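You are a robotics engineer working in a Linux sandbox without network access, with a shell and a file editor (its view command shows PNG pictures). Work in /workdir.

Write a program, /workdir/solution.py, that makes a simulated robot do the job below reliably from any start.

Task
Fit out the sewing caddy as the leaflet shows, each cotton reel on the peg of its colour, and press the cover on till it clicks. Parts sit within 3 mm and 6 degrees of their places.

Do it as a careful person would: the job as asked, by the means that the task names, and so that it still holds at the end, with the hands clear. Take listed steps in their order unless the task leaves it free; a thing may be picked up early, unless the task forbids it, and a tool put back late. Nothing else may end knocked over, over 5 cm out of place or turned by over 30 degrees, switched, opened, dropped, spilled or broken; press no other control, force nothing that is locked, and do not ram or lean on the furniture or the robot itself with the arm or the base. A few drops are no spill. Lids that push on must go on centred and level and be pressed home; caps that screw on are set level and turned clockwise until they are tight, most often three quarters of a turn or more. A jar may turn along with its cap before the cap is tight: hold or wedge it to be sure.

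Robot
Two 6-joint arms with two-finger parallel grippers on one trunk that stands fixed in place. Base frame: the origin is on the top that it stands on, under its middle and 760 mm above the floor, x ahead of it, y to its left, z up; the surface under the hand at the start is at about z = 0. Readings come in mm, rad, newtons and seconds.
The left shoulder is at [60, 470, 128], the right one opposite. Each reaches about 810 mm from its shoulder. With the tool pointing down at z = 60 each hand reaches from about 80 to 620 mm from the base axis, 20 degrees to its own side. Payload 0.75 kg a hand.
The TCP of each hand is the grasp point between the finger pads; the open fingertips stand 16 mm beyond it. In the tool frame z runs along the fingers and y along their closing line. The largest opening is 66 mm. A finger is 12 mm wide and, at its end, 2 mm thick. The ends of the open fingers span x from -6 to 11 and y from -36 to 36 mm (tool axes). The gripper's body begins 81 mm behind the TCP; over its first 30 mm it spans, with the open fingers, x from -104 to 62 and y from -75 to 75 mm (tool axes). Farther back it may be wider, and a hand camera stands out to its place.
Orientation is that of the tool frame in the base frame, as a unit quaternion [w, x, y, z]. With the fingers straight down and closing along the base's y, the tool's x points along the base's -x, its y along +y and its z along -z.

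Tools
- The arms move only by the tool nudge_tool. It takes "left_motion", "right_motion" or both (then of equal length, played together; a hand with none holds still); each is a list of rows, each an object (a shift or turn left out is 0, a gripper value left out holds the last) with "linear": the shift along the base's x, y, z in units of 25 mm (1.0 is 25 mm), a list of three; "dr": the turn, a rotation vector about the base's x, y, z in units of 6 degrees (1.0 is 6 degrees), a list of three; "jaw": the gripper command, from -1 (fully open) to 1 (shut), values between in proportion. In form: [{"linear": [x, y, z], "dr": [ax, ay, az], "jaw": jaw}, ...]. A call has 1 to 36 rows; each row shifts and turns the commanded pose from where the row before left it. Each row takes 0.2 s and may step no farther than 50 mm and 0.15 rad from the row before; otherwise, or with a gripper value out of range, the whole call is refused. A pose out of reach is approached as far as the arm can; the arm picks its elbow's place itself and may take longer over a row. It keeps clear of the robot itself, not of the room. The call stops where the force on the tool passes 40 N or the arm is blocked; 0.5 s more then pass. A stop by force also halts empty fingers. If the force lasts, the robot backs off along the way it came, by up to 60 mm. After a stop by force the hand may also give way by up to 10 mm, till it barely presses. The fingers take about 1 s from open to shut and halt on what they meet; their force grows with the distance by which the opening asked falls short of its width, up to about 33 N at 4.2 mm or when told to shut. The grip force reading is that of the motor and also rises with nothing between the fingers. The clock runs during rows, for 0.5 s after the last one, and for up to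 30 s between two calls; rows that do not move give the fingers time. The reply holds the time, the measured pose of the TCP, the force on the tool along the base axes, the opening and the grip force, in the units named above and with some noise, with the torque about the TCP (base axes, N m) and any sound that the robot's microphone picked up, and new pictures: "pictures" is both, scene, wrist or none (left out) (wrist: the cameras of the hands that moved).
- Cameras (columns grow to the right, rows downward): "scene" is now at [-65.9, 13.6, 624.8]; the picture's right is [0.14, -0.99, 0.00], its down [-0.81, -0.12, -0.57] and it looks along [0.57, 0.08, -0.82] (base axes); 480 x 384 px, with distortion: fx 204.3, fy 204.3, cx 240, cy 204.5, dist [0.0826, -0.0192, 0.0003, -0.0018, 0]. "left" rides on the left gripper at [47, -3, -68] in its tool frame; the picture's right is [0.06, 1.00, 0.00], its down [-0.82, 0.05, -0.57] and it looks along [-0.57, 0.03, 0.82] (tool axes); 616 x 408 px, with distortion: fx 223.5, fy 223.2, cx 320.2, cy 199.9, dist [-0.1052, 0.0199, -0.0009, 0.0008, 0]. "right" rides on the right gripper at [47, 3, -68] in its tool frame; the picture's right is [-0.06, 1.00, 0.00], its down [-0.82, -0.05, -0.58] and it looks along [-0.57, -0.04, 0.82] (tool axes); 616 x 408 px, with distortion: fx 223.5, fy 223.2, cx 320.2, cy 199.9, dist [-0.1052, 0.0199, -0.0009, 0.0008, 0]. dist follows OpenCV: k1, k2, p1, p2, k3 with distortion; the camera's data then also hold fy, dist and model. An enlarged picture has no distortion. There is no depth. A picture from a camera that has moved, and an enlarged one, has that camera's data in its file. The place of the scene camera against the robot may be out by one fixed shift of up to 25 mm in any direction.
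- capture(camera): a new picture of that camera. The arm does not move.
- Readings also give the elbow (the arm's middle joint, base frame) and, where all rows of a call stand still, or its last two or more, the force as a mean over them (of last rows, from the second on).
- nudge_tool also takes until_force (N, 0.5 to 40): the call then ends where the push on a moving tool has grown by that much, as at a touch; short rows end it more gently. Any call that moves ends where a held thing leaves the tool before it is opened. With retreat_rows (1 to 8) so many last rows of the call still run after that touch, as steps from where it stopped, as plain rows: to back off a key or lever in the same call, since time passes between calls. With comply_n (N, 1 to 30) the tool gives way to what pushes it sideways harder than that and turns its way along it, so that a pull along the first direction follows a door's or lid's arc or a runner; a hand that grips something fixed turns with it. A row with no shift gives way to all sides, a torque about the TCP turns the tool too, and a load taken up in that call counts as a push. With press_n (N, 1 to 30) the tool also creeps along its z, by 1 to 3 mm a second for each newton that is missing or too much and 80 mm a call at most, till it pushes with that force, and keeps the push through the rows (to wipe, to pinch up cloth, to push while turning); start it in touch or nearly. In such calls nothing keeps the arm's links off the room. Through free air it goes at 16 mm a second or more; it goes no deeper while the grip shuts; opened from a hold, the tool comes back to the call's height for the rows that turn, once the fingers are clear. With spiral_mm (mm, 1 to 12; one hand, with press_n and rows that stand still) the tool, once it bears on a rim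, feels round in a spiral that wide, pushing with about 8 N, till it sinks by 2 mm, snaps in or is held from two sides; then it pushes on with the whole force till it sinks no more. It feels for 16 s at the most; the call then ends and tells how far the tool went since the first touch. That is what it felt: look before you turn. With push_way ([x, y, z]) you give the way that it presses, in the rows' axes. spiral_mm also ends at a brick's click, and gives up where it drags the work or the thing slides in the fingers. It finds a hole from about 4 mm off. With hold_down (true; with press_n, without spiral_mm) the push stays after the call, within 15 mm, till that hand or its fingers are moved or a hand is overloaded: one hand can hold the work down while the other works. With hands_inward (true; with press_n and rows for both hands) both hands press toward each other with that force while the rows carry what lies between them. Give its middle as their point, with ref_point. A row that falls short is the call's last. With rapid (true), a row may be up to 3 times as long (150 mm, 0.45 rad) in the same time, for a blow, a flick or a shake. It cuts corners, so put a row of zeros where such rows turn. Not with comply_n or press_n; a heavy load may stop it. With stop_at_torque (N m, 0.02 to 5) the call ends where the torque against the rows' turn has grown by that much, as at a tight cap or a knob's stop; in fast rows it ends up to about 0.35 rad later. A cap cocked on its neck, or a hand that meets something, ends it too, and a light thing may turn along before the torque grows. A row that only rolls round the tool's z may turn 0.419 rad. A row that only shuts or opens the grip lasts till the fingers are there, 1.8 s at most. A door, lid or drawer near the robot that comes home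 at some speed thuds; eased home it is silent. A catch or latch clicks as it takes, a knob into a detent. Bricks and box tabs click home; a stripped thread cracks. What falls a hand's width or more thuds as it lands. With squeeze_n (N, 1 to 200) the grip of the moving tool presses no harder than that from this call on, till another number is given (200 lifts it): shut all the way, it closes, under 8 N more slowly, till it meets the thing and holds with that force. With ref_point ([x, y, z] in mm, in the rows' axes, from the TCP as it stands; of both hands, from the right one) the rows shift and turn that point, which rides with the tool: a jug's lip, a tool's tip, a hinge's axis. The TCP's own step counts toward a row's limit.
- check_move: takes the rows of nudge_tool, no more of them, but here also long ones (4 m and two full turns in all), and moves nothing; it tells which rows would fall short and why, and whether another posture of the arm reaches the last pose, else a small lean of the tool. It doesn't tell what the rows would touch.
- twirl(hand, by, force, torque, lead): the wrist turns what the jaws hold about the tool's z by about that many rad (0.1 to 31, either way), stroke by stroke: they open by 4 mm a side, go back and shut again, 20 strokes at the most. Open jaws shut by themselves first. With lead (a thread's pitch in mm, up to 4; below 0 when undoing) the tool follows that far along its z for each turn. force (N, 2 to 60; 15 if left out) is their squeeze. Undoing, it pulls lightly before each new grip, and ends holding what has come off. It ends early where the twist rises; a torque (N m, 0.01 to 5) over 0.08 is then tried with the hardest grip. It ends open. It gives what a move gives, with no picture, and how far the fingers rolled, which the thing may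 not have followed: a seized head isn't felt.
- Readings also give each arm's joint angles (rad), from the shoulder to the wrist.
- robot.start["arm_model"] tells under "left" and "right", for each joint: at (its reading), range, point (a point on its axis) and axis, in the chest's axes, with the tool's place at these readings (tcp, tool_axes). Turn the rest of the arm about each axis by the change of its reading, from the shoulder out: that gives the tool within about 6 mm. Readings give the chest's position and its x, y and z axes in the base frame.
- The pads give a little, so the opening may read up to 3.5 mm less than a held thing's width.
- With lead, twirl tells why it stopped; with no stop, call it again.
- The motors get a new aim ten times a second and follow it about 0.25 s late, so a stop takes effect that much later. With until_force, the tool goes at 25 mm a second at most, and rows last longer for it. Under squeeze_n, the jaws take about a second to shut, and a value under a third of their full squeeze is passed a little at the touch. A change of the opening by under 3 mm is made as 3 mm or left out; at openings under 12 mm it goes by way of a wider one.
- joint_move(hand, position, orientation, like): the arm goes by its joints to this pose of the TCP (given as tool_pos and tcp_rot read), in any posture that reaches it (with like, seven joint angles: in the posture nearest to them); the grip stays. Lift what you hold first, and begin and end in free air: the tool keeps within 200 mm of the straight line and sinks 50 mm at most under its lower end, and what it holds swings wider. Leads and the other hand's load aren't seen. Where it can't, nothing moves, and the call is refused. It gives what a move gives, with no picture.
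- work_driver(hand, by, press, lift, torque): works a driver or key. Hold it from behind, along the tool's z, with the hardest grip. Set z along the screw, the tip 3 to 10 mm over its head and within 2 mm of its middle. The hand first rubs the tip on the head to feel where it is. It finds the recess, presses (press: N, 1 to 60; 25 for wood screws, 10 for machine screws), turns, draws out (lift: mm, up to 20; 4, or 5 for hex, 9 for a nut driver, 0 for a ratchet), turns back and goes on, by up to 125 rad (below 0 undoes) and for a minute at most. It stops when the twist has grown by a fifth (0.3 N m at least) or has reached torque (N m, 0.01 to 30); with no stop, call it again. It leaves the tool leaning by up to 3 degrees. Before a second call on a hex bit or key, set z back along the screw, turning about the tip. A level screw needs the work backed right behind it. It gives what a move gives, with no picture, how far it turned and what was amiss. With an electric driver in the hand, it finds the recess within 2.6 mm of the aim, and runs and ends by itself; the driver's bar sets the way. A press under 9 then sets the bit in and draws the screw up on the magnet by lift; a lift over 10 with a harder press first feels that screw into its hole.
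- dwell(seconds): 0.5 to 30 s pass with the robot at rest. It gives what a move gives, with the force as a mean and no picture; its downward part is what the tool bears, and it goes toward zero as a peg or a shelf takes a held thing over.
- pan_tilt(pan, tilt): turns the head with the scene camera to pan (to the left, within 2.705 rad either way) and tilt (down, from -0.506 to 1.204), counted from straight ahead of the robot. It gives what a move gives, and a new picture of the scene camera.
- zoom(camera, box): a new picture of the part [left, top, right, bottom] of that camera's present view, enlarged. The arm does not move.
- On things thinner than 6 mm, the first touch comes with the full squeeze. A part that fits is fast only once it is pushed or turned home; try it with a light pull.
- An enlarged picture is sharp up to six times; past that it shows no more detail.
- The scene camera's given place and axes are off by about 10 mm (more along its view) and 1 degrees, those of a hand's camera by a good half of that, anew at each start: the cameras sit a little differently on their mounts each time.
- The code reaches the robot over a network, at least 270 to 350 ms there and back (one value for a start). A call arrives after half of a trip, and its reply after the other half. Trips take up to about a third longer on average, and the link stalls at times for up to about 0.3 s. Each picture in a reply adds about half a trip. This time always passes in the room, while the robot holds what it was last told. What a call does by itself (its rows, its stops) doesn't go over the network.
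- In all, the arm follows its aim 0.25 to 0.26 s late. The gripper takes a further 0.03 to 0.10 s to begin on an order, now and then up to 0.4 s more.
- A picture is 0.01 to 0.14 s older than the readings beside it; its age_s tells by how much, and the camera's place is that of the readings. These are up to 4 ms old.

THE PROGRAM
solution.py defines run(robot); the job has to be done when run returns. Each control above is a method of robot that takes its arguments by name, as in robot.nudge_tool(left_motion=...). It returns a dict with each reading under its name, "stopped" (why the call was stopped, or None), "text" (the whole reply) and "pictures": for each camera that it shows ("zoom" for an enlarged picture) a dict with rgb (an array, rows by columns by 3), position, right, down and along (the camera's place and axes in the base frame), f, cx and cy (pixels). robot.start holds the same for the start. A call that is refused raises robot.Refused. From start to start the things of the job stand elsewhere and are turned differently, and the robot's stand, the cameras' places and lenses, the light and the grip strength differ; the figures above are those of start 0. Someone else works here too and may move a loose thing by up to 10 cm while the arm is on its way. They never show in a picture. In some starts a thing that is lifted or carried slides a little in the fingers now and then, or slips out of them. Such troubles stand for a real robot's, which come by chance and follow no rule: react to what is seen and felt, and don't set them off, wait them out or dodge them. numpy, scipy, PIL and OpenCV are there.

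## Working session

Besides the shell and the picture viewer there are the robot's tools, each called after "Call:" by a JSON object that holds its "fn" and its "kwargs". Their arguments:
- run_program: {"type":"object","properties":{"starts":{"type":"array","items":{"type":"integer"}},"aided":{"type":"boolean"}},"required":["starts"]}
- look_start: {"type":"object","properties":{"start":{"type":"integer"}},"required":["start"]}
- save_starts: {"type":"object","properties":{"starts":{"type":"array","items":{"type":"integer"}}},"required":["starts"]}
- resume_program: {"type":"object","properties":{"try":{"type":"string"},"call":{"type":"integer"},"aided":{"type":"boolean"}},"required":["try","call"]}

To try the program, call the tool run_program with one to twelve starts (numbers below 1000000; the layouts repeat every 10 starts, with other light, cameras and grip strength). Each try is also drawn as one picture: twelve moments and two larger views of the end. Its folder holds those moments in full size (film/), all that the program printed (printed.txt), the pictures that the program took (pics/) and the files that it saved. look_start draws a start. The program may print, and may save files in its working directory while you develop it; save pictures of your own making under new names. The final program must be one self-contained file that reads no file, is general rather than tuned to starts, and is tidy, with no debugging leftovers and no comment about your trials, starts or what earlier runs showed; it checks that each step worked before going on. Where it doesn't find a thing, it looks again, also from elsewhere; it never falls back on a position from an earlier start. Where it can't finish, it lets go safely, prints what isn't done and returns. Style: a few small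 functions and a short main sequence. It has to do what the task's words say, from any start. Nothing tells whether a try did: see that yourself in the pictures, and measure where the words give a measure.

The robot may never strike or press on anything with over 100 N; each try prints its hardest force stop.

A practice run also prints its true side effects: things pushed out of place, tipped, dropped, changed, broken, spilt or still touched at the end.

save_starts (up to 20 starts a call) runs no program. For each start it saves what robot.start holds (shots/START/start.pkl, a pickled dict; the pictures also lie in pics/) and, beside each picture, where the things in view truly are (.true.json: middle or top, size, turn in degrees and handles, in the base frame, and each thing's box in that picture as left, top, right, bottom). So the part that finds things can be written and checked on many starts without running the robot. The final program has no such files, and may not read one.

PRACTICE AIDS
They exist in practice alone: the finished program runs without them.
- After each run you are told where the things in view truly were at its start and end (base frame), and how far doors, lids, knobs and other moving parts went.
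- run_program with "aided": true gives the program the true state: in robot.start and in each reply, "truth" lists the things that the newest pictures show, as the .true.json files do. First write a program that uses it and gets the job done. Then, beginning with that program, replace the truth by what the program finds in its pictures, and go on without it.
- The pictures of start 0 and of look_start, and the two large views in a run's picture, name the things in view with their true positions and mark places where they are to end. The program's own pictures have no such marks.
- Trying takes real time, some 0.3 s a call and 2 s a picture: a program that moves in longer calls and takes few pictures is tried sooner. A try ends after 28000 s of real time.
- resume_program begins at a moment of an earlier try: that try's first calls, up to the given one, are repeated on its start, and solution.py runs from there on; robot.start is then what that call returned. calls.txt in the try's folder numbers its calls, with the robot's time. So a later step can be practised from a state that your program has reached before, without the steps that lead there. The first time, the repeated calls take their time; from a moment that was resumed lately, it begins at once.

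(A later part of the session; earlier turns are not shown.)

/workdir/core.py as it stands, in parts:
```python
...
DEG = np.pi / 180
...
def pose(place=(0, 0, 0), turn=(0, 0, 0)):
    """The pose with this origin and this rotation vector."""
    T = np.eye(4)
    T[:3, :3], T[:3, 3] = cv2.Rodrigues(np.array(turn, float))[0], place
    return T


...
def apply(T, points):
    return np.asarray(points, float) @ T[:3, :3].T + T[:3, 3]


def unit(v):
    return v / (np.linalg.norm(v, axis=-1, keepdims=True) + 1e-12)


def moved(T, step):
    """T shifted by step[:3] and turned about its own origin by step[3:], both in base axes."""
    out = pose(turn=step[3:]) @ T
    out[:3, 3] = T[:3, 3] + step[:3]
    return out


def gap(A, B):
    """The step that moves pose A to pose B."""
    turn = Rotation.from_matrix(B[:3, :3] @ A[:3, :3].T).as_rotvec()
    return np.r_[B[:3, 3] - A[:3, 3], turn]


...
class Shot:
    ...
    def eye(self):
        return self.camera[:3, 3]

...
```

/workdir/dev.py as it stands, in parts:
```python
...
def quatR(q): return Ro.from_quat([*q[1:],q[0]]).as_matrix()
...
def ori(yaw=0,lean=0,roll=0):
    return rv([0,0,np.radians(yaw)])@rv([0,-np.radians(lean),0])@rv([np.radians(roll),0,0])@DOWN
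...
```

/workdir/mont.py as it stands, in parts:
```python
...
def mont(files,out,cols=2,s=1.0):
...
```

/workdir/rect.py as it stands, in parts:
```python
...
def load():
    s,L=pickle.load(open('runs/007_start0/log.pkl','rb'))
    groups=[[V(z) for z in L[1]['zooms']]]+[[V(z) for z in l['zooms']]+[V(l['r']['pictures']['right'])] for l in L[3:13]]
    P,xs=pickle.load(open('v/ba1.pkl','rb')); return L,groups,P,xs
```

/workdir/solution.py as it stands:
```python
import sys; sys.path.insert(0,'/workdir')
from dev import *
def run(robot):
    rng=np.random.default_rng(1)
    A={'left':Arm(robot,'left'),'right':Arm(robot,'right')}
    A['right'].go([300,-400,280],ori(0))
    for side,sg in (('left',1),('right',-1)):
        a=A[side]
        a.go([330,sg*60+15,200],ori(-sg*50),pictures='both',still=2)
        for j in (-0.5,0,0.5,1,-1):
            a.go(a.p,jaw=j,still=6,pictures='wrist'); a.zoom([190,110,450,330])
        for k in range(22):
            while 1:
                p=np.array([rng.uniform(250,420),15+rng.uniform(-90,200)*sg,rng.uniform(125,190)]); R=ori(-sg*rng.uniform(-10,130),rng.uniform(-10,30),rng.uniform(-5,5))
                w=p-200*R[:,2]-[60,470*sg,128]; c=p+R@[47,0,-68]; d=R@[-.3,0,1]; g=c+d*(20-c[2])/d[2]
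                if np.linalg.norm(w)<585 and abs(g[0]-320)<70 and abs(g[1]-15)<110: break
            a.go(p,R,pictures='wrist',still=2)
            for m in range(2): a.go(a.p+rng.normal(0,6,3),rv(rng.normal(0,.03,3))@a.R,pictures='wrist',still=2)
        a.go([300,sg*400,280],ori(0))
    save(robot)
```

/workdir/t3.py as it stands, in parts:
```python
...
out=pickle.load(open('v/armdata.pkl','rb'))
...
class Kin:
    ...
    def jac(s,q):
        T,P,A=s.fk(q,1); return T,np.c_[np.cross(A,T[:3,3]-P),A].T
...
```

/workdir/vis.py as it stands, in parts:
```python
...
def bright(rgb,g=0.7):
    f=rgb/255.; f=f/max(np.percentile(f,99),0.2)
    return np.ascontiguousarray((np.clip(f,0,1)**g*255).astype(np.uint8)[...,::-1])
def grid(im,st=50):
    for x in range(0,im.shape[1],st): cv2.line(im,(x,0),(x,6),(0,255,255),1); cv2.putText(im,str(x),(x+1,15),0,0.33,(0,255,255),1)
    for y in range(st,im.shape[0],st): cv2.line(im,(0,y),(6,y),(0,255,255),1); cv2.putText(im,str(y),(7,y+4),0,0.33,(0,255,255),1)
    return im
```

```bash
cd /workdir && cat t3.py && cat tools.py && cat vis.py && cat mont.py
```

```text
from tools import *
from dev import quatR
from scipy.optimize import least_squares
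out=pickle.load(open('v/armdata.pkl','rb'))
J6=[0,1,3,4,5,6]
class Kin:
    def __init__(s,m,chest):
        s.at=np.array(m['at'])[J6]; s.pt=np.array(m['point'])[J6]+chest; s.ax=unit(np.array(m['axis'])[J6]); s.T0=np.eye(4)
        u,_,vt=np.linalg.svd(np.array(m['tool_axes']).T); s.T0[:3,:3]=u@vt; s.T0[:3,3]=np.array(m['tcp'])+chest
    def fk(s,q,full=False):
        T=np.eye(4); P=[];A=[]
        for p,a,d in zip(s.pt,s.ax,q-s.at):
            P.append(apply(T,p)); A.append(T[:3,:3]@a); E=pose(turn=a*d); E[:3,3]=p-E[:3,:3]@p; T=T@E
        T=T@s.T0
        return (T,np.array(P),np.array(A)) if full else T
    def jac(s,q):
        T,P,A=s.fk(q,1); return T,np.c_[np.cross(A,T[:3,3]-P),A].T
    def ik(s,G,q):
        for _ in range(12):
            T,J=s.jac(q); q=q+np.linalg.solve(J,gap(T,G))
        return q
    def grav(s,q):
        T,P,A=s.fk(q,1); ms=[((P[1]+P[2])/2,.8,1),((P[2]+P[4])/2,.75,2),(apply(T,[-10,0,-110]),.9,5)]
        return np.array([sum(m*9.81e-3*np.cross(c-P[j],-Z)@A[j] for c,m,k in ms if k>=j) for j in range(6)])
def tcp(r,h):
    T=np.eye(4); T[:3,:3]=quatR(r[h+'_tcp_rot']); T[:3,3]=r[h+'_tool_pos']; return T
U=np.array([1,1,1,DEG,DEG,DEG])
if __name__=='__main__':
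 for run,(m,DD) in out.items():
  for h in ('left','right'):
    D=[d for d in DD if d['side']==h]; K=Kin(m[h],np.array([0,0,128.]))
    Q=np.array([np.array(d['r'][h+'_joint angles'])[J6] for d in D])
    e=np.array([gap(K.fk(q),tcp(d['r'],h))/U for q,d in zip(Q,D)]); print(run,h,'fk-read',e.mean(0),e.std(0))
    M=np.array([inverse(tcp(d['r'],h))@d['read'] for d in D]); print(' mount',M[:,:3,3].mean(0),M[:,:3,3].std(0))
    M0=M[0].copy(); M0[:3,3]=M[:,:3,3].mean(0); M0[:3,:3]=Rotation.from_matrix(M[:,:3,:3]).mean().as_matrix()
    Q=np.array([K.ik(d['read']@inverse(M0),q) for q,d in zip(Q,D)]); Gv=np.array([K.grav(q) for q in Q])
    Qc=[]
    for q,d in zip(Q,D):
        T=np.eye(4); T[:3,3],T[:3,:3]=d['cmd']; Qc.append(K.ik(T,q))
    Qc=np.array(Qc); S=np.clip(np.diff(Q,axis=0,prepend=Q[:1])/.004,-1,1)
    for name,use in (('mount+base',(0,0,0)),('+offsets',(1,0,0)),('+sag',(1,1,0)),('+backlash',(1,1,1))):
        def f(z):
            r=[gap(pose(z[:3])@K.fk(q+(z[9:15]*use[0]+z[15:21]*g*use[1]+z[21:27]*s*use[2])*DEG)@pose(z[3:6],z[6:9]*DEG)@M0,d['true'])/U*[1,1,1,4,4,4] for q,g,s,d in zip(Q,Gv,S,D)]
            return np.r_[np.ravel(r),z*.05]
        z=least_squares(f,np.zeros(27)).x; r=f(z)[:-27].reshape(-1,6)/[1,1,1,4,4,4]; print('  ',name,r.std(0))
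    print('   base',z[:3],'mount',z[3:9],'\n   off',z[9:15],'sag',z[15:21],'bl',z[21:27])
    pickle.dump((Q,Qc,Gv,S,r),open(f'v/q_{run}_{h}.pkl','wb'))
import pickle, time, sys, glob, json
from core import *
from vis import bright, grid
from mont import mont
np.set_printoptions(precision=2,suppress=True,linewidth=190)
def cam_of(p):
    T=np.eye(4); u,_,vt=np.linalg.svd(np.array([p['right'],p['down'],p['along']]).T); T[:3,:3]=u@vt; T[:3,3]=p['position']; return T
def overlay(shot,things,sc=1,crop=None):
    im=cv2.resize(bright(shot.rgb),None,fx=sc,fy=sc,interpolation=cv2.INTER_CUBIC)
    for shape,T in things:
        e=shot.edges(shape,T)
        if not len(e[0]): continue
        o,ok,_=shot.offsets(e,T,2)
        for q,k in zip(shot.project(apply(T,e[0])),ok&(abs(o)<1)):
            cv2.circle(im,tuple(np.round(((q+.5)*sc-.5)*8).astype(int)),7,(0,255,0) if k else (0,0,255),-1,cv2.LINE_AA,3)
    if crop is not None:
        a=np.array(crop)*sc; im=im[int(max(a[1],0)):int(a[3]),int(max(a[0],0)):int(a[2])]
    return im
def tune(build,P,K,groups,reaches=(5,4,3,2,2),free=(0,1,2,3,4,5),prior=0.3,verbose=True):
    """groups: list of [shots, T]; refines shape parameters K and the poses"""
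    for reach in reaches:
        S=build(P); Sk=[]
        for k in K:
            for e in (1e-2,-1e-2):
                s=build({**P,k:P[k]+e})
                if len(s.point)==len(S.point): break
            Sk.append((s.point-S.point)/e if len(s.point)==len(S.point) else 0*S.point)
        key={p.tobytes()+t.tobytes():i for i,(p,t) in enumerate(zip(S.point,S.tangent))}
        data=[]
        for shots,T in groups:
            J=[];r=[]
            for sh in shots:
                e=sh.edges(S,T)
                if not len(e[0]): continue
                o,ok,out=sh.offsets(e,T,reach); ix=np.array([key[p.tobytes()+t.tobytes()] for p,t in zip(e[0],e[1])])[ok]
                p=apply(T,e[0][ok]); sl=np.stack([((sh.project(p+.01*a)-sh.project(p))*out[ok]).sum(1)*100 for a in (X,Y,Z)],1)
                J.append(np.c_[np.array([((d[ix]@T[:3,:3].T)*sl).sum(1) for d in Sk]).T.reshape(len(ix),len(K)),sl,np.cross(p-T[:3,3],sl)]); r.append(o[ok])
            data.append((np.vstack(J),np.concatenate(r)))
        nk=len(K); dk=np.zeros(nk); dp=np.zeros((len(groups),6)); reg=np.diag([(1e-2 if i<3 else 1) if i in free else 1e12 for i in range(6)])
        for sc in np.array([1,.5,.35,.35])*reach:
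            H=np.eye(nk)*prior; b=np.zeros(nk); keep=[]; al=[]
            for (J,r),d in zip(data,dp):
                e=r-J@np.r_[dk,d]; w=1/(1+(e/sc)**2)**2; A=J.T@(J*w[:,None]); c=J.T@(w*r); Ci=np.linalg.inv(A[nk:,nk:]+reg)
                H+=A[:nk,:nk]-A[:nk,nk:]@Ci@A[nk:,:nk]; b+=c[:nk]-A[:nk,nk:]@Ci@c[nk:]; keep.append((Ci,A[nk:,:nk],c[nk:])); al+=list(abs(e))
            dk=np.linalg.solve(H,b); dp=np.array([Ci@(c-B@dk) for Ci,B,c in keep])
        for k,d in zip(K,dk): P[k]+=d
        for g,d in zip(groups,dp): g[1]=moved(g[1],d)
        if verbose: print(reach,len(al),'%.3f'%np.median(al),end='; ',flush=True)
    print('\n',{k:round(float(P[k]),2) for k in K})
import numpy as np, cv2, pickle
from mont import mont
def bright(rgb,g=0.7):
    f=rgb/255.; f=f/max(np.percentile(f,99),0.2)
    return np.ascontiguousarray((np.clip(f,0,1)**g*255).astype(np.uint8)[...,::-1])
def grid(im,st=50):
    for x in range(0,im.shape[1],st): cv2.line(im,(x,0),(x,6),(0,255,255),1); cv2.putText(im,str(x),(x+1,15),0,0.33,(0,255,255),1)
    for y in range(st,im.shape[0],st): cv2.line(im,(0,y),(6,y),(0,255,255),1); cv2.putText(im,str(y),(7,y+4),0,0.33,(0,255,255),1)
    return im
import sys,cv2,numpy as np
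def mont(files,out,cols=2,s=1.0):
    ims=[cv2.imread(f) if isinstance(f,str) else f for f in files]
    ims=[cv2.resize(i,None,fx=s,fy=s,interpolation=cv2.INTER_CUBIC if s>=1 else cv2.INTER_AREA) for i in ims]
    h=max(i.shape[0] for i in ims); w=max(i.shape[1] for i in ims)
    rows=(len(ims)+cols-1)//cols
    M=np.zeros((rows*h,cols*w,3),np.uint8)
    for k,i in enumerate(ims):
        M[k//cols*h:k//cols*h+i.shape[0],k%cols*w:k%cols*w+i.shape[1]]=i
    cv2.imwrite(out,M)
if __name__=='__main__':
    mont(sys.argv[4:],sys.argv[1],int(sys.argv[2]),float(sys.argv[3]))
```

```bash
cd /workdir && ls start0/pics runs runs/004_start1 runs/004_start1/pics runs/006_start0/pics | head -120; ls v
```

```text
runs:
002_start1
003_start0
004_start1
004_start2
004_start3
004_start4
004_start5
004_start6
004_start7
004_start8
004_start9
005_start0
006_start0
007_start0
008_start0
008_start15

runs/004_start1:
calls.txt
film
film.png
pics
printed.txt
solution.py

runs/004_start1/pics:
000_left.json
000_left.png
000_right.json
000_right.png
000_scene.json
000_scene.png
002_scene.json
002_scene.png
003_zoom.json
003_zoom.png
004_zoom.json
004_zoom.png

runs/006_start0/pics:
000_left.json
000_left.png
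000_right.json
000_right.png
000_scene.json
000_scene.png
003_zoom.json
003_zoom.png
005_right.json
005_right.png
008_right.json
008_right.png
009_zoom.json
009_zoom.png
012_right.json
012_right.png
013_zoom.json
013_zoom.png
014_zoom.json
014_zoom.png
017_left.json
017_left.png
018_zoom.json
018_zoom.png
019_zoom.json
019_zoom.png
020_zoom.json
020_zoom.png
022_zoom.json
022_zoom.png
023_left.json
023_left.png
024_zoom.json
024_zoom.png
025_zoom.json
025_zoom.png
026_zoom.json
026_zoom.png
028_zoom.json
028_zoom.png
029_left.json
029_left.png
030_zoom.json
030_zoom.png
031_zoom.json
031_zoom.png
032_zoom.json
032_zoom.png
033_zoom.json
033_zoom.png
035_left.json
035_left.png
036_zoom.json
036_zoom.png
037_zoom.json
037_zoom.png
038_zoom.json
038_zoom.png
039_zoom.json
039_zoom.png
040_left.json
040_left.png
042_zoom.json
042_zoom.png
043_zoom.json
043_zoom.png
044_zoom.json
044_zoom.png
045_zoom.json
045_zoom.png
046_left.json
046_left.png
047_zoom.json
047_zoom.png
049_zoom.json
049_zoom.png
050_zoom.json
050_zoom.png
051_zoom.json
a.png
armdata.pkl
b.png
ba1.pkl
ba3.pkl
ba4.pkl
q_008_start0_left.pkl
q_008_start0_right.pkl
q_008_start15_left.pkl
q_008_start15_right.pkl
```

View /workdir/start0/pics/000_scene.png

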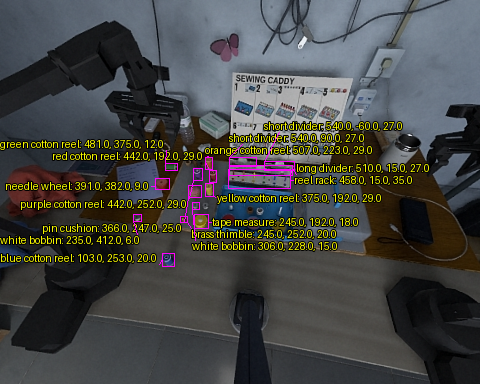

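```bash
cd /workdir && cat runs/004_start1/solution.py | head -30; cat runs/004_start1/pics/003_zoom.json; cat runs/004_start1/pics/004_zoom.json; python -c "
from tools import *
ims=[bright(cv2.imread(f'runs/004_start{k}/pics/00{j}_zoom.png')[...,::-1]) for k in (1,2) for j in (3,4)]
print([i.shape for i in ims]); mont(ims,'v/a.png',2,1.0)"
```

```text
import numpy as np
def box(p,pts):
    uv=[]
    for q in pts:
        d=np.array(q,float)-p['position']; z=d@p['along']
        x,y=d@p['right']/z,d@p['down']/z
        r2=x*x+y*y; k=1+p['dist'][0]*r2+p['dist'][1]*r2*r2
        uv.append((p['cx']+p['f']*x*k,p['cy']+p['f']*y*k))
    uv=np.array(uv); a=uv.min(0); b=uv.max(0)
    return [int(max(a[0],0)),int(max(a[1],0)),int(min(b[0],479)),int(min(b[1],383))]
def run(robot):
    s=robot.start
    def rows(h,t):
        d=(np.array(t)-np.array(s[h+'_tool_pos']))/25/14
        return [{'linear':list(d)}]*14
    r=robot.nudge_tool(left_motion=rows('left',[300,560,330]),right_motion=rows('right',[330,-450,300]))
    r=robot.pan_tilt(pan=0.3,tilt=1.0)
    p=r['pictures']['scene']
    robot.zoom(camera='scene', box=box(p,[(50,120,0),(50,480,0),(620,120,50),(620,480,50)]))
    robot.zoom(camera='scene', box=box(p,[(150,-420,0),(150,200,0),(620,-420,50),(620,200,50)]))
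{"position": [-72.6, 26.9, 621.2], "right": [0.2942, -0.9557, 0.0], "down": [-0.8038, -0.2475, -0.5409], "along": [0.517, 0.1592, -0.8411], "f": 510.8, "cx": 360.7, "cy": 203.7, "age_s": 0.014}{"position": [-72.6, 26.9, 621.2], "right": [0.2942, -0.9557, 0.0], "down": [-0.8038, -0.2475, -0.5409], "along": [0.517, 0.1592, -0.8411], "f": 464.2, "cx": 70.6, "cy": 157.3, "age_s": 0.038}[(384, 480, 3), (384, 480, 3), (384, 480, 3), (384, 480, 3)]
```

View /workdir/v/a.png

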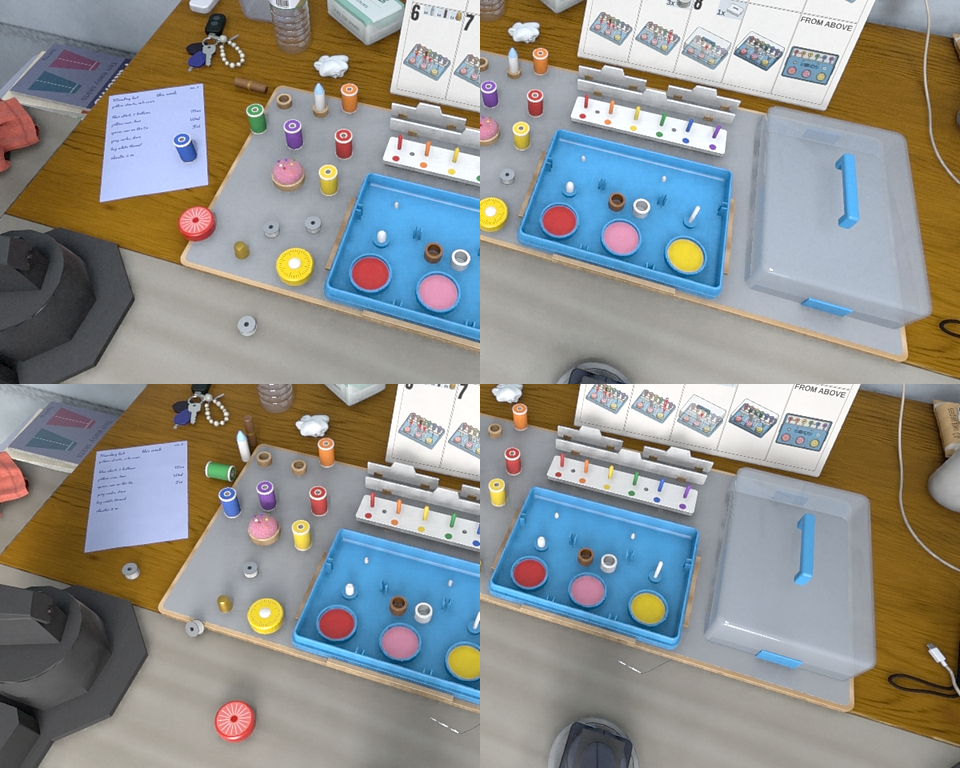

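```bash
cd /workdir && python -c "
from tools import *
st,L=pickle.load(open('runs/008_start0/log.pkl','rb'))
ims=[]
for d in L:
    if d['side']=='left' and 'zooms' in d:
        print(d['r']['left_gripper_width'], {k:v for k,v in d['zooms'][0].items() if k!='rgb'})
        ims.append(grid(bright(d['zooms'][0]['rgb'],.5)))
        last=d
ims.append(grid(bright(last['r']['pictures']['left']['rgb'],.5)))
mont(ims,'v/a.png',2,1.0)"
```

```text
50.0 {'position': array([300.3, 112.9, 267.1]), 'right': array([ 0.72,  0.7 , -0.01]), 'down': array([ 0.58, -0.59,  0.56]), 'along': array([ 0.39, -0.41, -0.83]), 'f': 389.7, 'cx': 308.9, 'cy': 165.3, 'age_s': 0.083}
32.9 {'position': array([300.7, 111.8, 266.5]), 'right': array([ 0.72,  0.7 , -0.01]), 'down': array([ 0.58, -0.59,  0.57]), 'along': array([ 0.39, -0.41, -0.82]), 'f': 389.7, 'cx': 308.9, 'cy': 165.3, 'age_s': 0.08}
17.0 {'position': array([300.5, 111.8, 266.3]), 'right': array([ 0.72,  0.7 , -0.01]), 'down': array([ 0.58, -0.59,  0.57]), 'along': array([ 0.39, -0.41, -0.82]), 'f': 389.7, 'cx': 308.9, 'cy': 165.3, 'age_s': 0.084}
0.0 {'position': array([300.3, 111.8, 266.1]), 'right': array([ 0.72,  0.7 , -0.01]), 'down': array([ 0.58, -0.59,  0.57]), 'along': array([ 0.39, -0.41, -0.82]), 'f': 389.7, 'cx': 308.9, 'cy': 165.3, 'age_s': 0.092}
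65.9 {'position': array([300.2, 111.5, 266. ]), 'right': array([ 0.72,  0.7 , -0.01]), 'down': array([ 0.58, -0.59,  0.57]), 'along': array([ 0.39, -0.41, -0.82]), 'f': 389.7, 'cx': 308.9, 'cy': 165.3, 'age_s': 0.104}
```

View /workdir/v/a.png

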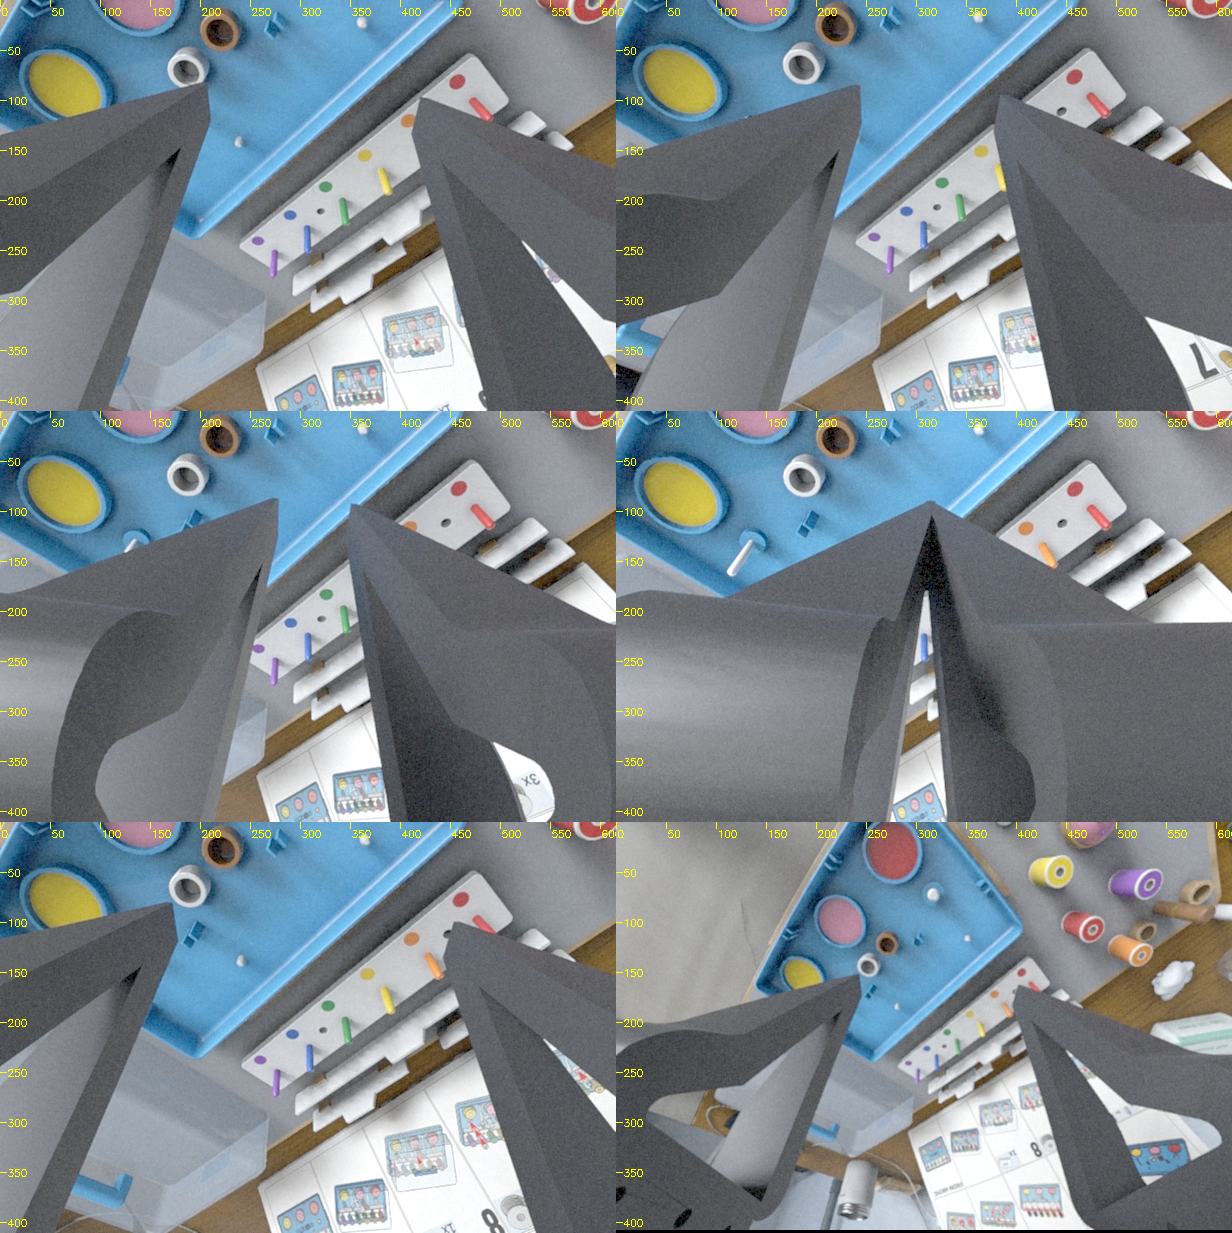

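```bash
cd /workdir && cat > t4.py <<'E'
from tools import *
for run in ('008_start0','008_start15'):
  for h in ('left','right'):
    Q,Qc,Gv,S,r=pickle.load(open(f'v/q_{run}_{h}.pkl','rb'))
    dQ=np.diff(Q,axis=0,prepend=Q[:1]); E=(Qc-Q)*1e3
    print(run,h)
    for j in range(6):
        m=abs(dQ[:,j])>.006
        s=np.sign(dQ[m,j]); g=Gv[m,j]
        A=np.c_[np.ones(m.sum()),g,s,s*abs(g)]
        c=np.linalg.lstsq(A,E[m,j],rcond=1e-3)[0]; res=E[m,j]-A@c
        big=abs(dQ[m,j])>.08
        print('  j',j,'n',m.sum(),'c',c,'res %.2f'%res.std(),'grange',g.min().round(2),g.max().round(2),'big-small %.2f'%((res*s)[big].mean()-(res*s)[~big].mean()))
E
python t4.py
```

```text
008_start0 left
  j 0 n 48 c [0.99 0.   3.23 0.  ] res 5.03 grange 0.0 0.0 big-small -4.73
  j 1 n 49 c [ 9.15 -2.24 12.09  0.04] res 9.20 grange 4.8 8.96 big-small -0.70
  j 2 n 57 c [177.48 -48.16  15.84  -2.33] res 13.87 grange 3.66 4.07 big-small -0.54
  j 3 n 57 c [-9.14 45.11  2.07  4.4 ] res 4.95 grange -0.33 0.29 big-small 1.01
  j 4 n 65 c [-6.66 10.77 -1.26 12.63] res 12.75 grange -0.06 0.39 big-small -0.36
  j 5 n 53 c [   2.23 -126.48    0.48  690.  ] res 7.15 grange -0.01 0.01 big-small 0.08
008_start0 right
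  j 0 n 50 c [6.64 0.   3.86 0.  ] res 4.98 grange 0.0 0.0 big-small 0.57
  j 1 n 54 c [20.3  -5.28 -2.71  2.1 ] res 6.96 grange 5.3 8.97 big-small -0.34
  j 2 n 58 c [170.13 -43.78 -36.54  11.52] res 9.03 grange 3.68 4.06 big-small -0.40
  j 3 n 60 c [-2.97 59.19  3.18 19.79] res 6.89 grange -0.44 0.19 big-small 1.20
  j 4 n 61 c [-8.92 35.49  2.26 -2.6 ] res 6.66 grange -0.05 0.41 big-small -0.45
  j 5 n 57 c [   7.12 -487.27    4.67 -447.57] res 6.89 grange -0.01 0.01 big-small 1.75
008_start15 left
  j 0 n 48 c [0.8 0.  2.1 0. ] res 6.86 grange 0.0 0.0 big-small -5.65
  j 1 n 49 c [13.97 -2.3   6.25  0.62] res 5.45 grange 4.74 8.9 big-small -0.34
  j 2 n 57 c [ 70.39 -21.08   2.88   1.48] res 8.18 grange 3.67 4.07 big-small -3.08
  j 3 n 57 c [-5.36 75.05  0.79  7.46] res 5.97 grange -0.33 0.3 big-small 0.92
  j 4 n 64 c [-1.63 12.27  1.55  8.5 ] res 8.66 grange -0.05 0.39 big-small -0.55
  j 5 n 52 c [  1.34 173.4   -0.69 596.12] res 9.77 grange -0.01 0.01 big-small -2.03
008_start15 right
  j 0 n 51 c [11.7   0.    4.58  0.  ] res 4.42 grange 0.0 0.0 big-small 2.05
  j 1 n 53 c [ 7.8  -3.32 -0.16  1.56] res 17.06 grange 5.28 8.85 big-small -3.15
  j 2 n 61 c [ 434.07 -106.72   23.45   -3.92] res 26.76 grange 3.68 4.07 big-small 1.17
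  j 3 n 58 c [-24.61   2.08   2.68  27.27] res 10.10 grange -0.44 0.17 big-small 0.17
  j 4 n 65 c [-44.63  61.56   0.67  14.75] res 26.90 grange -0.05 0.41 big-small -0.42
  j 5 n 57 c [   17.65  -361.18     9.11 -1030.45] res 14.54 grange -0.01 0.01 big-small 13.04
```

```bash
cd /workdir && cat > t4.py <<'E'
from tools import *
np.set_printoptions(precision=1,suppress=True,linewidth=190,formatter={'float':lambda x:'%6.1f'%x})
run,h='008_start0','right'
Q,Qc,Gv,S,r=pickle.load(open(f'v/q_{run}_{h}.pkl','rb'))
dQ=np.diff(Q,axis=0,prepend=Q[:1]); E=(Qc-Q)*1e3
for i in range(45): print(i,dQ[i]*1e3,E[i])
E
python t4.py; grep -n "" runs/008_start0/calls.txt | sed -n 10,16p | cut -c1-300
```

```text
0 [   0.0    0.0    0.0    0.0    0.0    0.0] [   0.9   -7.3    4.2    6.3   -7.4  -10.6]
1 [  -0.1    1.2   -3.1    2.6   -1.1   -4.3] [   1.0   -8.5    7.3    3.6   -6.3   -6.3]
2 [   0.1    1.2   -2.9   -0.2    2.6   -2.4] [   0.8   -9.7   10.3    3.8   -8.9   -3.9]
3 [   0.5    0.9   -1.7    0.2    1.5    0.3] [   0.3  -10.6   12.0    3.6  -10.4   -4.2]
4 [   0.1    0.6   -1.6   -0.1   -0.0    0.0] [   0.3  -11.2   13.6    3.7  -10.4   -4.2]
5 [   0.3    2.0   -2.8   -0.5   -1.2    0.1] [  -0.0  -13.2   16.3    4.2   -9.2   -4.3]
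6 [   7.9 -244.9  692.0  -92.9 -859.0   39.9] [   7.8  -26.4    4.5   -1.7    2.5    8.1]
7 [  18.2  -26.6   13.5  -62.6  -18.3   33.5] [   4.2  -28.1    8.9    3.1   -0.6   -3.1]
8 [  14.6   -1.5   -3.7  -99.3  -10.4  104.8] [   3.8   -9.4  -16.0    0.1    7.1   -0.6]
9 [ -35.1  203.4 -253.2  593.9  129.5 -1136.6] [   0.2   -4.7   -7.3   -9.8   -6.6    6.0]
10 [   6.0  -21.9   39.2  -38.9  -59.9   33.2] [  12.5  -28.6    6.8  -21.2   -1.6   16.8]
11 [  -0.4   25.0  -70.8   40.4   62.7   -0.5] [  -1.2    1.4  -18.0   -9.9    1.5   12.4]
12 [-165.2 -219.5  115.4 -243.6  466.6 -581.3] [   5.2  -28.4   16.8  -21.9  -12.2    5.5]
13 [   5.6   -0.5   11.7  -77.1  -13.1   29.8] [  14.8  -16.2   15.0  -18.7  -13.1   13.4]
14 [   5.6   15.1  -10.6  -31.6   12.4   18.5] [  15.1   -3.2   -3.5  -21.0   -9.6   15.8]
15 [ -27.8  169.6 -214.5  443.9 -152.1  218.8] [   6.0   -4.5  -15.9  -13.0   -6.8   11.2]
16 [  11.5    7.9  -23.6   -2.7   20.0   58.3] [  13.7   -9.2   -5.7  -15.6   -9.0   12.1]
17 [ -12.4   35.6  -71.2    5.7   88.8   17.6] [   7.7   -9.2   -7.8  -12.6   -3.0    7.9]
18 [ 265.5  -22.9   34.3 -427.6  278.5  882.4] [   7.0    1.6  -11.2   -0.1    6.6    5.2]
19 [   1.9   37.6  -46.0   -2.6   48.1    1.4] [   8.7    1.1  -11.4   -1.6    4.5   -0.6]
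20 [  19.7    0.2   17.8   -9.7  -32.8   28.9] [  10.6    0.0    6.8   -5.1   -1.0    8.9]
21 [-110.2   42.6 -158.7   94.0  -53.1 1122.7] [  -4.3   -7.3  -10.4   15.0   -3.0   10.3]
22 [  -0.4    0.1   16.6    1.9  -28.7   27.0] [  -1.3  -14.7   15.0   19.1  -11.5   -0.5]
23 [   1.0   22.2  -14.2    7.5   35.1    1.5] [   0.6   -8.8   -1.7   17.8  -10.2   -0.7]
24 [-290.3 -231.2  551.1  218.2 -422.3 -2529.9] [   6.9  -31.1   15.1  -15.9  -11.2    8.4]
25 [ -18.8  -19.0   11.3   24.5   39.2   17.6] [   7.4  -33.4   18.2  -16.1  -11.3   16.2]
26 [  -6.1  -49.8   55.3   26.5  -54.4    2.4] [   6.5  -29.5   12.5  -10.5  -15.0   16.1]
27 [ 289.0 -144.6  232.2 -286.5 -263.0  961.9] [  18.5  -20.8   -0.7  -18.8    9.7   30.4]
28 [   7.2  -11.6   11.4  -30.5    9.0   30.8] [  14.6  -18.4   -1.7   -9.5   12.6   14.2]
29 [  -8.6  -17.2   35.6   17.0  -39.2  -14.1] [   6.1  -18.7    0.2  -10.7    2.3   12.7]
30 [ 191.5  102.9 -179.7 -260.9   76.0 1218.3] [   5.8    1.6  -17.0   10.8    2.5    0.4]
31 [   0.1   24.4   -1.3  -33.3  -40.8   24.7] [   3.5   -3.0   -4.0    8.1   -2.0    2.2]
32 [ -14.3   -1.5    0.4   35.6   18.2  -48.8] [  -1.9  -25.9   -1.3   13.1    4.0   -6.4]
33 [  27.3  489.8 -873.3   57.8  590.9  345.8] [  -0.1   -8.8   -7.9   19.7   -3.6    3.4]
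34 [   0.0   77.4 -169.5    8.2  103.9   -9.7] [  -4.7  -14.0    2.4   14.9   -7.2   -4.5]
35 [ -18.8  -38.4  125.1   40.0 -172.8   14.2] [  -6.6  -42.7   16.2   18.5   -9.7   -4.8]
36 [ -71.7 -317.6  485.6    1.9   75.7 -1386.3] [   1.7  -32.5   15.0   -6.0    0.8    1.4]
37 [   0.7   30.7  -45.1  -35.8   15.5   -0.2] [   8.9   -7.2   -0.1  -11.0    3.0    3.4]
38 [  -9.1   14.0   -7.7   35.4    3.3   13.7] [   0.5   -4.5   -5.6   -2.0    6.6    9.3]
39 [ -96.3    1.3   26.3   26.4 -254.6 1163.4] [  -7.1  -28.0    3.3    9.6   -2.6    4.1]
40 [ -24.2    9.6  -15.4    7.3   10.6   21.7] [  -7.5   -3.7  -14.8   17.0    3.9   -2.1]
41 [  -8.1   -9.5   19.5    2.6  -10.0  -25.0] [  -7.4  -32.8    6.4   11.6   -0.7  -15.4]
42 [ -34.5 -202.1  263.9  353.8 -204.6 -1743.6] [   3.9  -26.7    2.0  -10.2    1.9    9.4]
43 [  15.6  -42.7   57.6  -10.9  -59.1  -13.4] [  16.3  -27.5    4.8  -24.9   -5.8   12.0]
44 [ -16.1  -26.9   37.4   39.4   -9.3  -65.3] [   5.7  -26.3    8.8  -14.9   -6.8   12.2]
10:10 18.4 s zoom
11:11 21.9 s nudge_tool
12:12 22.6 s zoom
13:13 24.9 s nudge_tool
14:14 26.6 s nudge_tool
15:15 28.4 s nudge_tool
16:16 31.3 s nudge_tool
```

```bash
cd /workdir && cat > t4.py <<'E'
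from t3 import *
np.set_printoptions(precision=1,suppress=True,linewidth=190,formatter={'float':lambda x:'%6.1f'%x})
for run,(m,DD) in out.items():
  for h in ('left','right'):
    K=Kin(m[h],np.array([0,0,128.]))
    Q,Qc,Gv,S,r=pickle.load(open(f'v/q_{run}_{h}.pkl','rb'))
    dQ=np.diff(Q,axis=0,prepend=Q[:1]); E=(Qc-Q)*1e3
    A=[];b=[];J_=[];I=[]
    for i,q in enumerate(Q):
        T,J=K.jac(q); B=np.eye(6); B[3:,3:]=T[:3,:3]; B[:3,:3]*=1e3; M=np.linalg.solve(J,B)
        for j in range(6):
            if abs(dQ[i,j])>.008:
                row=np.zeros(6+18); row[:6]=-M[j]; s=np.sign(dQ[i,j]); row[6+j]=Gv[i,j]; row[12+j]=s; row[18+j]=s*(abs(dQ[i,j])>.08); A.append(row); b.append(E[i,j]); J_.append(j); I.append(i)
    A,b,J_=map(np.array,(A,b,J_)); w=np.ones(len(b))
    for it in range(8):
        c=np.linalg.solve(A.T@(A*w[:,None])+1e-3*np.eye(24),A.T@(w*b)); res=b-A@c; w=1/(1+(res/3)**2)
    print(run,h,'cmd off',c[:6],'\n grav',c[6:12],'\n fric',c[12:18],'\n big ',c[18:],'\n res ',np.array([1.48*np.median(abs(res[J_==j])) for j in range(6)]),np.array([res[J_==j].std() for j in range(6)]))
E
python t4.py; python -c "
import pickle
for r in ('008_start0','008_start15'):
    s=pickle.load(open(f'runs/{r}/log.pkl','rb'))[0]; print({k:v for k,v in s.items() if 'tool_pos' in k or 'rot' in k or 'joint' in k}); print(s['arm_model']['left'])"
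```

```text
008_start0 left cmd off [  -0.5   -1.4    6.4   11.2  -15.5   -2.1] 
 grav [   0.0   -2.2   -3.4  -13.2   -2.4  -68.0] 
 fric [   4.6   13.7    6.6    2.3    0.4    6.2] 
 big  [  -1.4    0.4    2.6    0.5   -0.0    0.7] 
 res  [   2.4    4.8    6.5    2.4    3.2    3.0] [   2.2    6.0    8.1    2.4    4.6    3.4]
008_start0 right cmd off [   2.7    1.1    4.0   -0.7  -16.8    0.1] 
 grav [   0.0   -2.2   -3.2   -2.5   -6.4   32.8] 
 fric [   4.4   12.1    9.4    2.1    1.0    3.0] 
 big  [  -0.2    0.4    0.6    0.7    0.6    2.3] 
 res  [   2.5    2.9    4.5    3.4    4.2    3.3] [   2.9    5.7    6.1    3.0    4.0    4.1]
008_start15 left cmd off [  -0.3   -0.0    7.0    5.6  -21.5   -2.4] 
 grav [   0.0   -2.5   -2.1   -3.3  -10.5  -47.6] 
 fric [   4.0   11.0    9.0    1.5    2.5    5.7] 
 big  [  -0.9    0.4   -1.8   -0.2   -1.5   -0.5] 
 res  [   1.5    3.2    3.3    2.8    3.4    3.0] [   1.6    4.5    4.5    2.7    3.0    3.5]
008_start15 right cmd off [   0.1   -1.2   11.5  -26.7  -10.8    0.5] 
 grav [   0.0   -3.0   -1.4  -12.6   -5.3   -9.1] 
 fric [   3.4   13.6    9.0    2.1    1.4    2.8] 
 big  [   0.3   -1.2    0.0   -1.4    1.1    2.1] 
 res  [   1.5    2.8    3.9    2.7    4.0    3.3] [   1.9    4.4    5.3    2.9    3.9    3.5]
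{'left_tool_pos': [314.8, 276.0, 280.5], 'left_tcp_rot': [-0.006, 0.002, 1.0, 0.005], 'left_joint angles': [0.651, -0.106, 0.0, 1.518, 0.0, 1.747, 0.648], 'right_tool_pos': [394.4, -470.7, 201.8], 'right_tcp_rot': [-0.01, 0.003, 1.0, 0.001], 'right_joint angles': [-0.002, -0.065, 0.0, 1.735, 0.002, 1.492, 0.003]}
{'at': [0.65136, -0.10647, 0.0, 1.51791, -0.00035, 1.74707, 0.64699], 'range': [[-3.05433, 3.05433], [-1.81514, 1.22173], [0.0, 0.0], [0.03491, 3.10669], [-3.05433, 3.05433], [-1.8326, 2.19911], [-3.05433, 3.05433]], 'point': [[60.0, 470.0, -48.0], [60.0, 470.0, 0.0], [60.0, 470.0, 0.0], [81.7, 453.4, 304.7], [238.8, 333.7, 336.4], [317.3, 273.8, 352.3], [315.9, 275.0, 247.5]], 'axis': [[0.0, 0.0, -1.0], [0.6063, 0.7953, 0.0], [0.0, 0.0, 0.0], [0.6063, 0.7953, 0.0], [-0.7852, 0.5986, -0.1587], [0.6062, 0.7953, 0.0004], [0.0132, -0.0106, 0.9999]], 'slides': [False, False, False, False, False, False, False], 'tcp': [314.7, 276.0, 152.6], 'tool_axes': [[-0.9999, 0.0034, 0.0124], [0.0035, 0.9999, 0.0105], [-0.0124, 0.0106, -0.9999]]}
{'left_tool_pos': [446.8, 384.8, 218.4], 'left_tcp_rot': [-0.01, 0.001, 1.0, 0.003], 'left_joint angles': [0.218, 0.138, 0.0, 1.429, -0.002, 1.597, 0.215], 'right_tool_pos': [287.5, -8.6, 216.3], 'right_tcp_rot': [-0.005, -0.004, 1.0, -0.011], 'right_joint angles': [1.114, 0.672, 0.0, 0.593, 0.002, 1.901, 1.105]}
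{'at': [0.21764, 0.13736, 0.0, 1.42977, -0.00122, 1.59628, 0.21555], 'range': [[-3.05433, 3.05433], [-1.81514, 1.22173], [0.0, 0.0], [0.03491, 3.10669], [-3.05433, 3.05433], [-1.8326, 2.19911], [-3.05433, 3.05433]], 'point': [[60.0, 470.0, -48.0], [60.0, 470.0, 0.0], [60.0, 470.0, 0.0], [157.7, 448.4, 289.1], [353.0, 405.2, 289.8], [450.6, 383.6, 290.2], [448.4, 384.2, 185.4]], 'axis': [[0.0, 0.0, -1.0], [0.2159, 0.9764, 0.0], [0.0, 0.0, 0.0], [0.2159, 0.9764, 0.0], [-0.9764, 0.2159, -0.0037], [0.2159, 0.9764, 0.0012], [0.0209, -0.0058, 0.9998]], 'slides': [False, False, False, False, False, False, False], 'tcp': [446.5, 384.8, 90.5], 'tool_axes': [[-0.9998, 0.0012, 0.0201], [0.0014, 1.0, 0.0058], [-0.0201, 0.0058, -0.9998]]}
```

```bash
cd /workdir && cat > kin.py <<'E'
from core import *
from dev import quatR, ori
J6=[0,1,3,4,5,6]
class Kin:
    def __init__(s,m,chest=np.array([0,0,128.])):
        s.at=np.array(m['at'])[J6]; s.pt=np.array(m['point'])[J6]+chest; s.ax=unit(np.array(m['axis'])[J6]); s.T0=np.eye(4)
        u,_,vt=np.linalg.svd(np.array(m['tool_axes']).T); s.T0[:3,:3]=u@vt; s.T0[:3,3]=np.array(m['tcp'])+chest
    def fk(s,q,full=False):
        T=np.eye(4); P=[];A=[]
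        for p,a,d in zip(s.pt,s.ax,q-s.at):
            P.append(apply(T,p)); A.append(T[:3,:3]@a); E=pose(turn=a*d); E[:3,3]=p-E[:3,:3]@p; T=T@E
        T=T@s.T0
        return (T,np.array(P),np.array(A)) if full else T
    def jac(s,q):
        T,P,A=s.fk(q,1); return T,np.c_[np.cross(A,T[:3,3]-P),A].T
    def ik(s,G,q):
        for _ in range(12):
            T,J=s.jac(q); q=q+np.linalg.solve(J,gap(T,G))
        return q
def tcp(r,h):
    T=np.eye(4); T[:3,:3]=quatR(r[h+'_tcp_rot']); T[:3,3]=r[h+'_tool_pos']; return T
def P(p,R):
    T=np.eye(4); T[:3,:3]=R; T[:3,3]=p; return T
def quat(R):
    x,y,z,w=Rotation.from_matrix(R).as_quat(); return [float(w),float(x),float(y),float(z)]
E
cat > solution.py <<'E'
import sys; sys.path.insert(0,'/workdir')
from kin import *
import pickle
def run(robot):
    h='left'; K=Kin(robot.start['arm_model'][h]); L=[]
    C=P([330,130,200],ori(-50,20))
    r=robot.joint_move(hand=h,position=list(C[:3,3]),orientation=quat(C[:3,:3]))
    print(r['text']); print({k:type(v) for k,v in r.items()})
    print(robot.check_move(left_motion=[{'linear':[40,0,0]}])['text'])
    def log(tag,r): L.append((tag,C.copy(),{k:v for k,v in r.items() if k not in('pictures','truth')}))
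    log('jm',r)
    def go(G,tag,n=1,still=0):
        nonlocal C
        d=gap(C,G); n=max(n,int(np.linalg.norm(d[:3])/40)+1,int(np.linalg.norm(d[3:])/.14)+1)
        r=robot.nudge_tool(left_motion=[{'linear':list(d[:3]/25/n),'dr':list(d[3:]/DEG/6/n)}]*n+[{}]*still); C=G; log(tag,r); return r
    for i in range(6): log('dwell',robot.dwell(seconds=.5))
    for i in range(3): go(C,'still')
    for ax in (2,0):
        for s,n in ((1,10),(-1,20),(1,10)):
            for i in range(n): go(moved(C,np.eye(6)[ax]*s*1.5),f'step{ax}')
    for k in range(3):
        for dz in (-50,50):
            r=go(moved(C,np.eye(6)[2]*dz),'big',3)
            for i in range(4): log('dwell',robot.dwell(seconds=.5))
            log('dwell5',robot.dwell(seconds=5))
    print(r['text'])
    pickle.dump((robot.start['arm_model'],L),open('log.pkl','wb'))
E
```

```text
(no output)
```

Call:
{"fn": "run_program", "kwargs": {"starts": [0]}}

```text
start 0: the program ran to its end; ended at 182 s after 127 calls; force stops 0; side effects: none; picture: runs/009_start0/film.png
truly, at the start (base frame, mm): reel rack middle [458.0, 15.0, 35.0], turned -90.0 degrees; red cotton reel middle [442.0, 192.0, 29.0], turned -90.0 degrees; orange cotton reel middle [507.0, 223.0, 29.0], turned 43.0 degrees; yellow cotton reel middle [375.0, 192.0, 29.0], turned -90.0 degrees; green cotton reel middle [481.0, 375.0, 12.0], turned -177.0 degrees; blue cotton reel middle [103.0, 253.0, 20.0], turned 7.0 degrees; purple cotton reel middle [442.0, 252.0, 29.0], turned -90.0 degrees; long divider middle [510.0, 15.0, 27.0], turned -90.0 degrees; short divider middle [540.0, 90.0, 27.0], turned -90.0 degrees; short divider middle [540.0, -60.0, 27.0], turned -90.0 degrees; needle wheel middle [391.0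, 382.0, 9.0], turned -170.0 degrees; tape measure middle [245.0, 192.0, 18.0], turned -90.0 degrees; pin cushion middle [366.0, 247.0, 25.0], turned 162.0 degrees; brass thimble middle [245.0, 252.0, 20.0], turned -90.0 degrees; white bobbin middle [235.0, 412.0, 6.0], turned -21.0 degrees; white bobbin middle [306.0, 228.0, 15.0], turned 15.0 degrees
truly, at the end (base frame, mm): reel rack middle [458.0, 15.0, 35.0], turned -90.0 degrees; red cotton reel middle [442.0, 192.0, 29.0], turned -90.0 degrees; orange cotton reel middle [507.0, 223.0, 29.0], turned 43.0 degrees; yellow cotton reel middle [375.0, 192.0, 29.0], turned -90.0 degrees; green cotton reel middle [481.0, 375.0, 12.0], turned -177.0 degrees; blue cotton reel middle [103.0, 253.0, 20.0], turned 7.0 degrees; purple cotton reel middle [442.0, 252.0, 29.0], turned -90.0 degrees; long divider middle [510.0, 15.0, 27.0], turned -90.0 degrees; short divider middle [540.0, 90.0, 27.0], turned -90.0 degrees; short divider middle [540.0, -60.0, 27.0], turned -90.0 degrees; needle wheel middle [391.0, 382.0, 9.0], turned -170.0 degrees; tape measure middle [245.0, 192.0, 18.0], turned -90.0 degrees; pin cushion middle [366.0, 247.0, 25.0], turned 162.0 degrees; brass thimble middle [245.0, 252.0, 20.0], turned -90.0 degrees; white bobbin middle [235.0, 412.0, 6.0], turned -21.0 degrees; white bobbin middle [306.0, 228.0, 15.0], turned 15.0 degrees
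clock: 1.7
left_tool_pos: [330.6, 132.6, 197.1]
left_tcp_rot: [0.151, 0.412, 0.896, -0.072]
left_force: [0.8, -0.5, 2.5]
left_wrist_torque: [-0.04, 0.04, 0.11]
left_gripper_width: 65.9
left_grasp_force: 0.0
left_joint angles: [0.899, 0.033, 0.0, 1.674, -0.009, 1.1, 0.038]
left_elbow: [103.0, 416.1, 426.1]
right_tool_pos: [394.4, -470.5, 201.9]
right_tcp_rot: [-0.01, 0.003, 1.0, 0.001]
right_force: [-2.5, 0.0, -0.9]
right_wrist_torque: [-0.05, -0.09, -0.02]
right_gripper_width: 65.9
right_grasp_force: 0.1
right_joint angles: [-0.002, -0.065, 0.0, 1.735, 0.002, 1.494, 0.003]
right_elbow: [99.9, -469.8, 430.8]
chest position: [-0.1, -0.0, 128.0]
chest axes: [[1.0, 0.0, 0.0], [0.0, 1.0, 0.0], [0.0, 0.0, 1.0]]
head pan, tilt: [0.143, 0.96]
{'stopped': <class 'NoneType'>, 'text': <class 'str'>, 'clock': <class 'float'>, 'left_tool_pos': <class 'list'>, 'left_tcp_rot': <class 'list'>, 'left_force': <class 'list'>, 'left_wrist_torque': <class 'list'>, 'left_gripper_width': <class 'float'>, 'left_grasp_force': <class 'float'>, 'left_joint angles': <class 'list'>, 'left_elbow': <class 'list'>, 'right_tool_pos': <class 'list'>, 'right_tcp_rot': <class 'list'>, 'right_force': <class 'list'>, 'right_wrist_torque': <class 'list'>, 'right_gripper_width': <class 'float'>, 'right_grasp_force': <class 'float'>, 'right_joint angles': <class 'list'>, 'right_elbow': <class 'list'>, 'chest position': <class 'list'>, 'chest axes': <class 'list'>, 'head pan, tilt': <class 'list'>, 'pictures': <class 'dict'>}
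left hand would fall short: row 1 (row 1: the arm is stretched; short by 757.0 mm and 0.0 rad; no clear posture reaches the last pose from here)
clock: 170.3
left_tool_pos: [328.7, 131.5, 182.0]
left_tcp_rot: [0.14, 0.418, 0.896, -0.064]
left_force: [0.7, -0.9, -3.0]
left_wrist_torque: [-0.03, -0.04, 0.04]
left_gripper_width: 65.9
left_grasp_force: 0.0
left_joint angles: [0.904, 0.056, 0.0, 1.688, -0.012, 1.091, 0.037]
left_elbow: [107.0, 410.0, 424.1]
right_tool_pos: [394.4, -470.9, 201.9]
right_tcp_rot: [-0.011, 0.004, 1.0, 0.002]
right_force: [0.1, 0.8, -0.1]
right_wrist_torque: [0.0, -0.02, -0.01]
right_gripper_width: 65.9
right_grasp_force: 0.1
right_joint angles: [-0.005, -0.063, 0.0, 1.733, 0.003, 1.496, 0.002]
right_elbow: [99.9, -469.9, 431.0]
left joints allow a turn about the tool's z of: [2.967, -2.967]
chest position: [-0.1, -0.0, 128.0]
chest axes: [[1.0, 0.0, 0.0], [0.0, 1.0, 0.0], [0.0, 0.0, 1.0]]
head pan, tilt: [0.143, 0.96]
```

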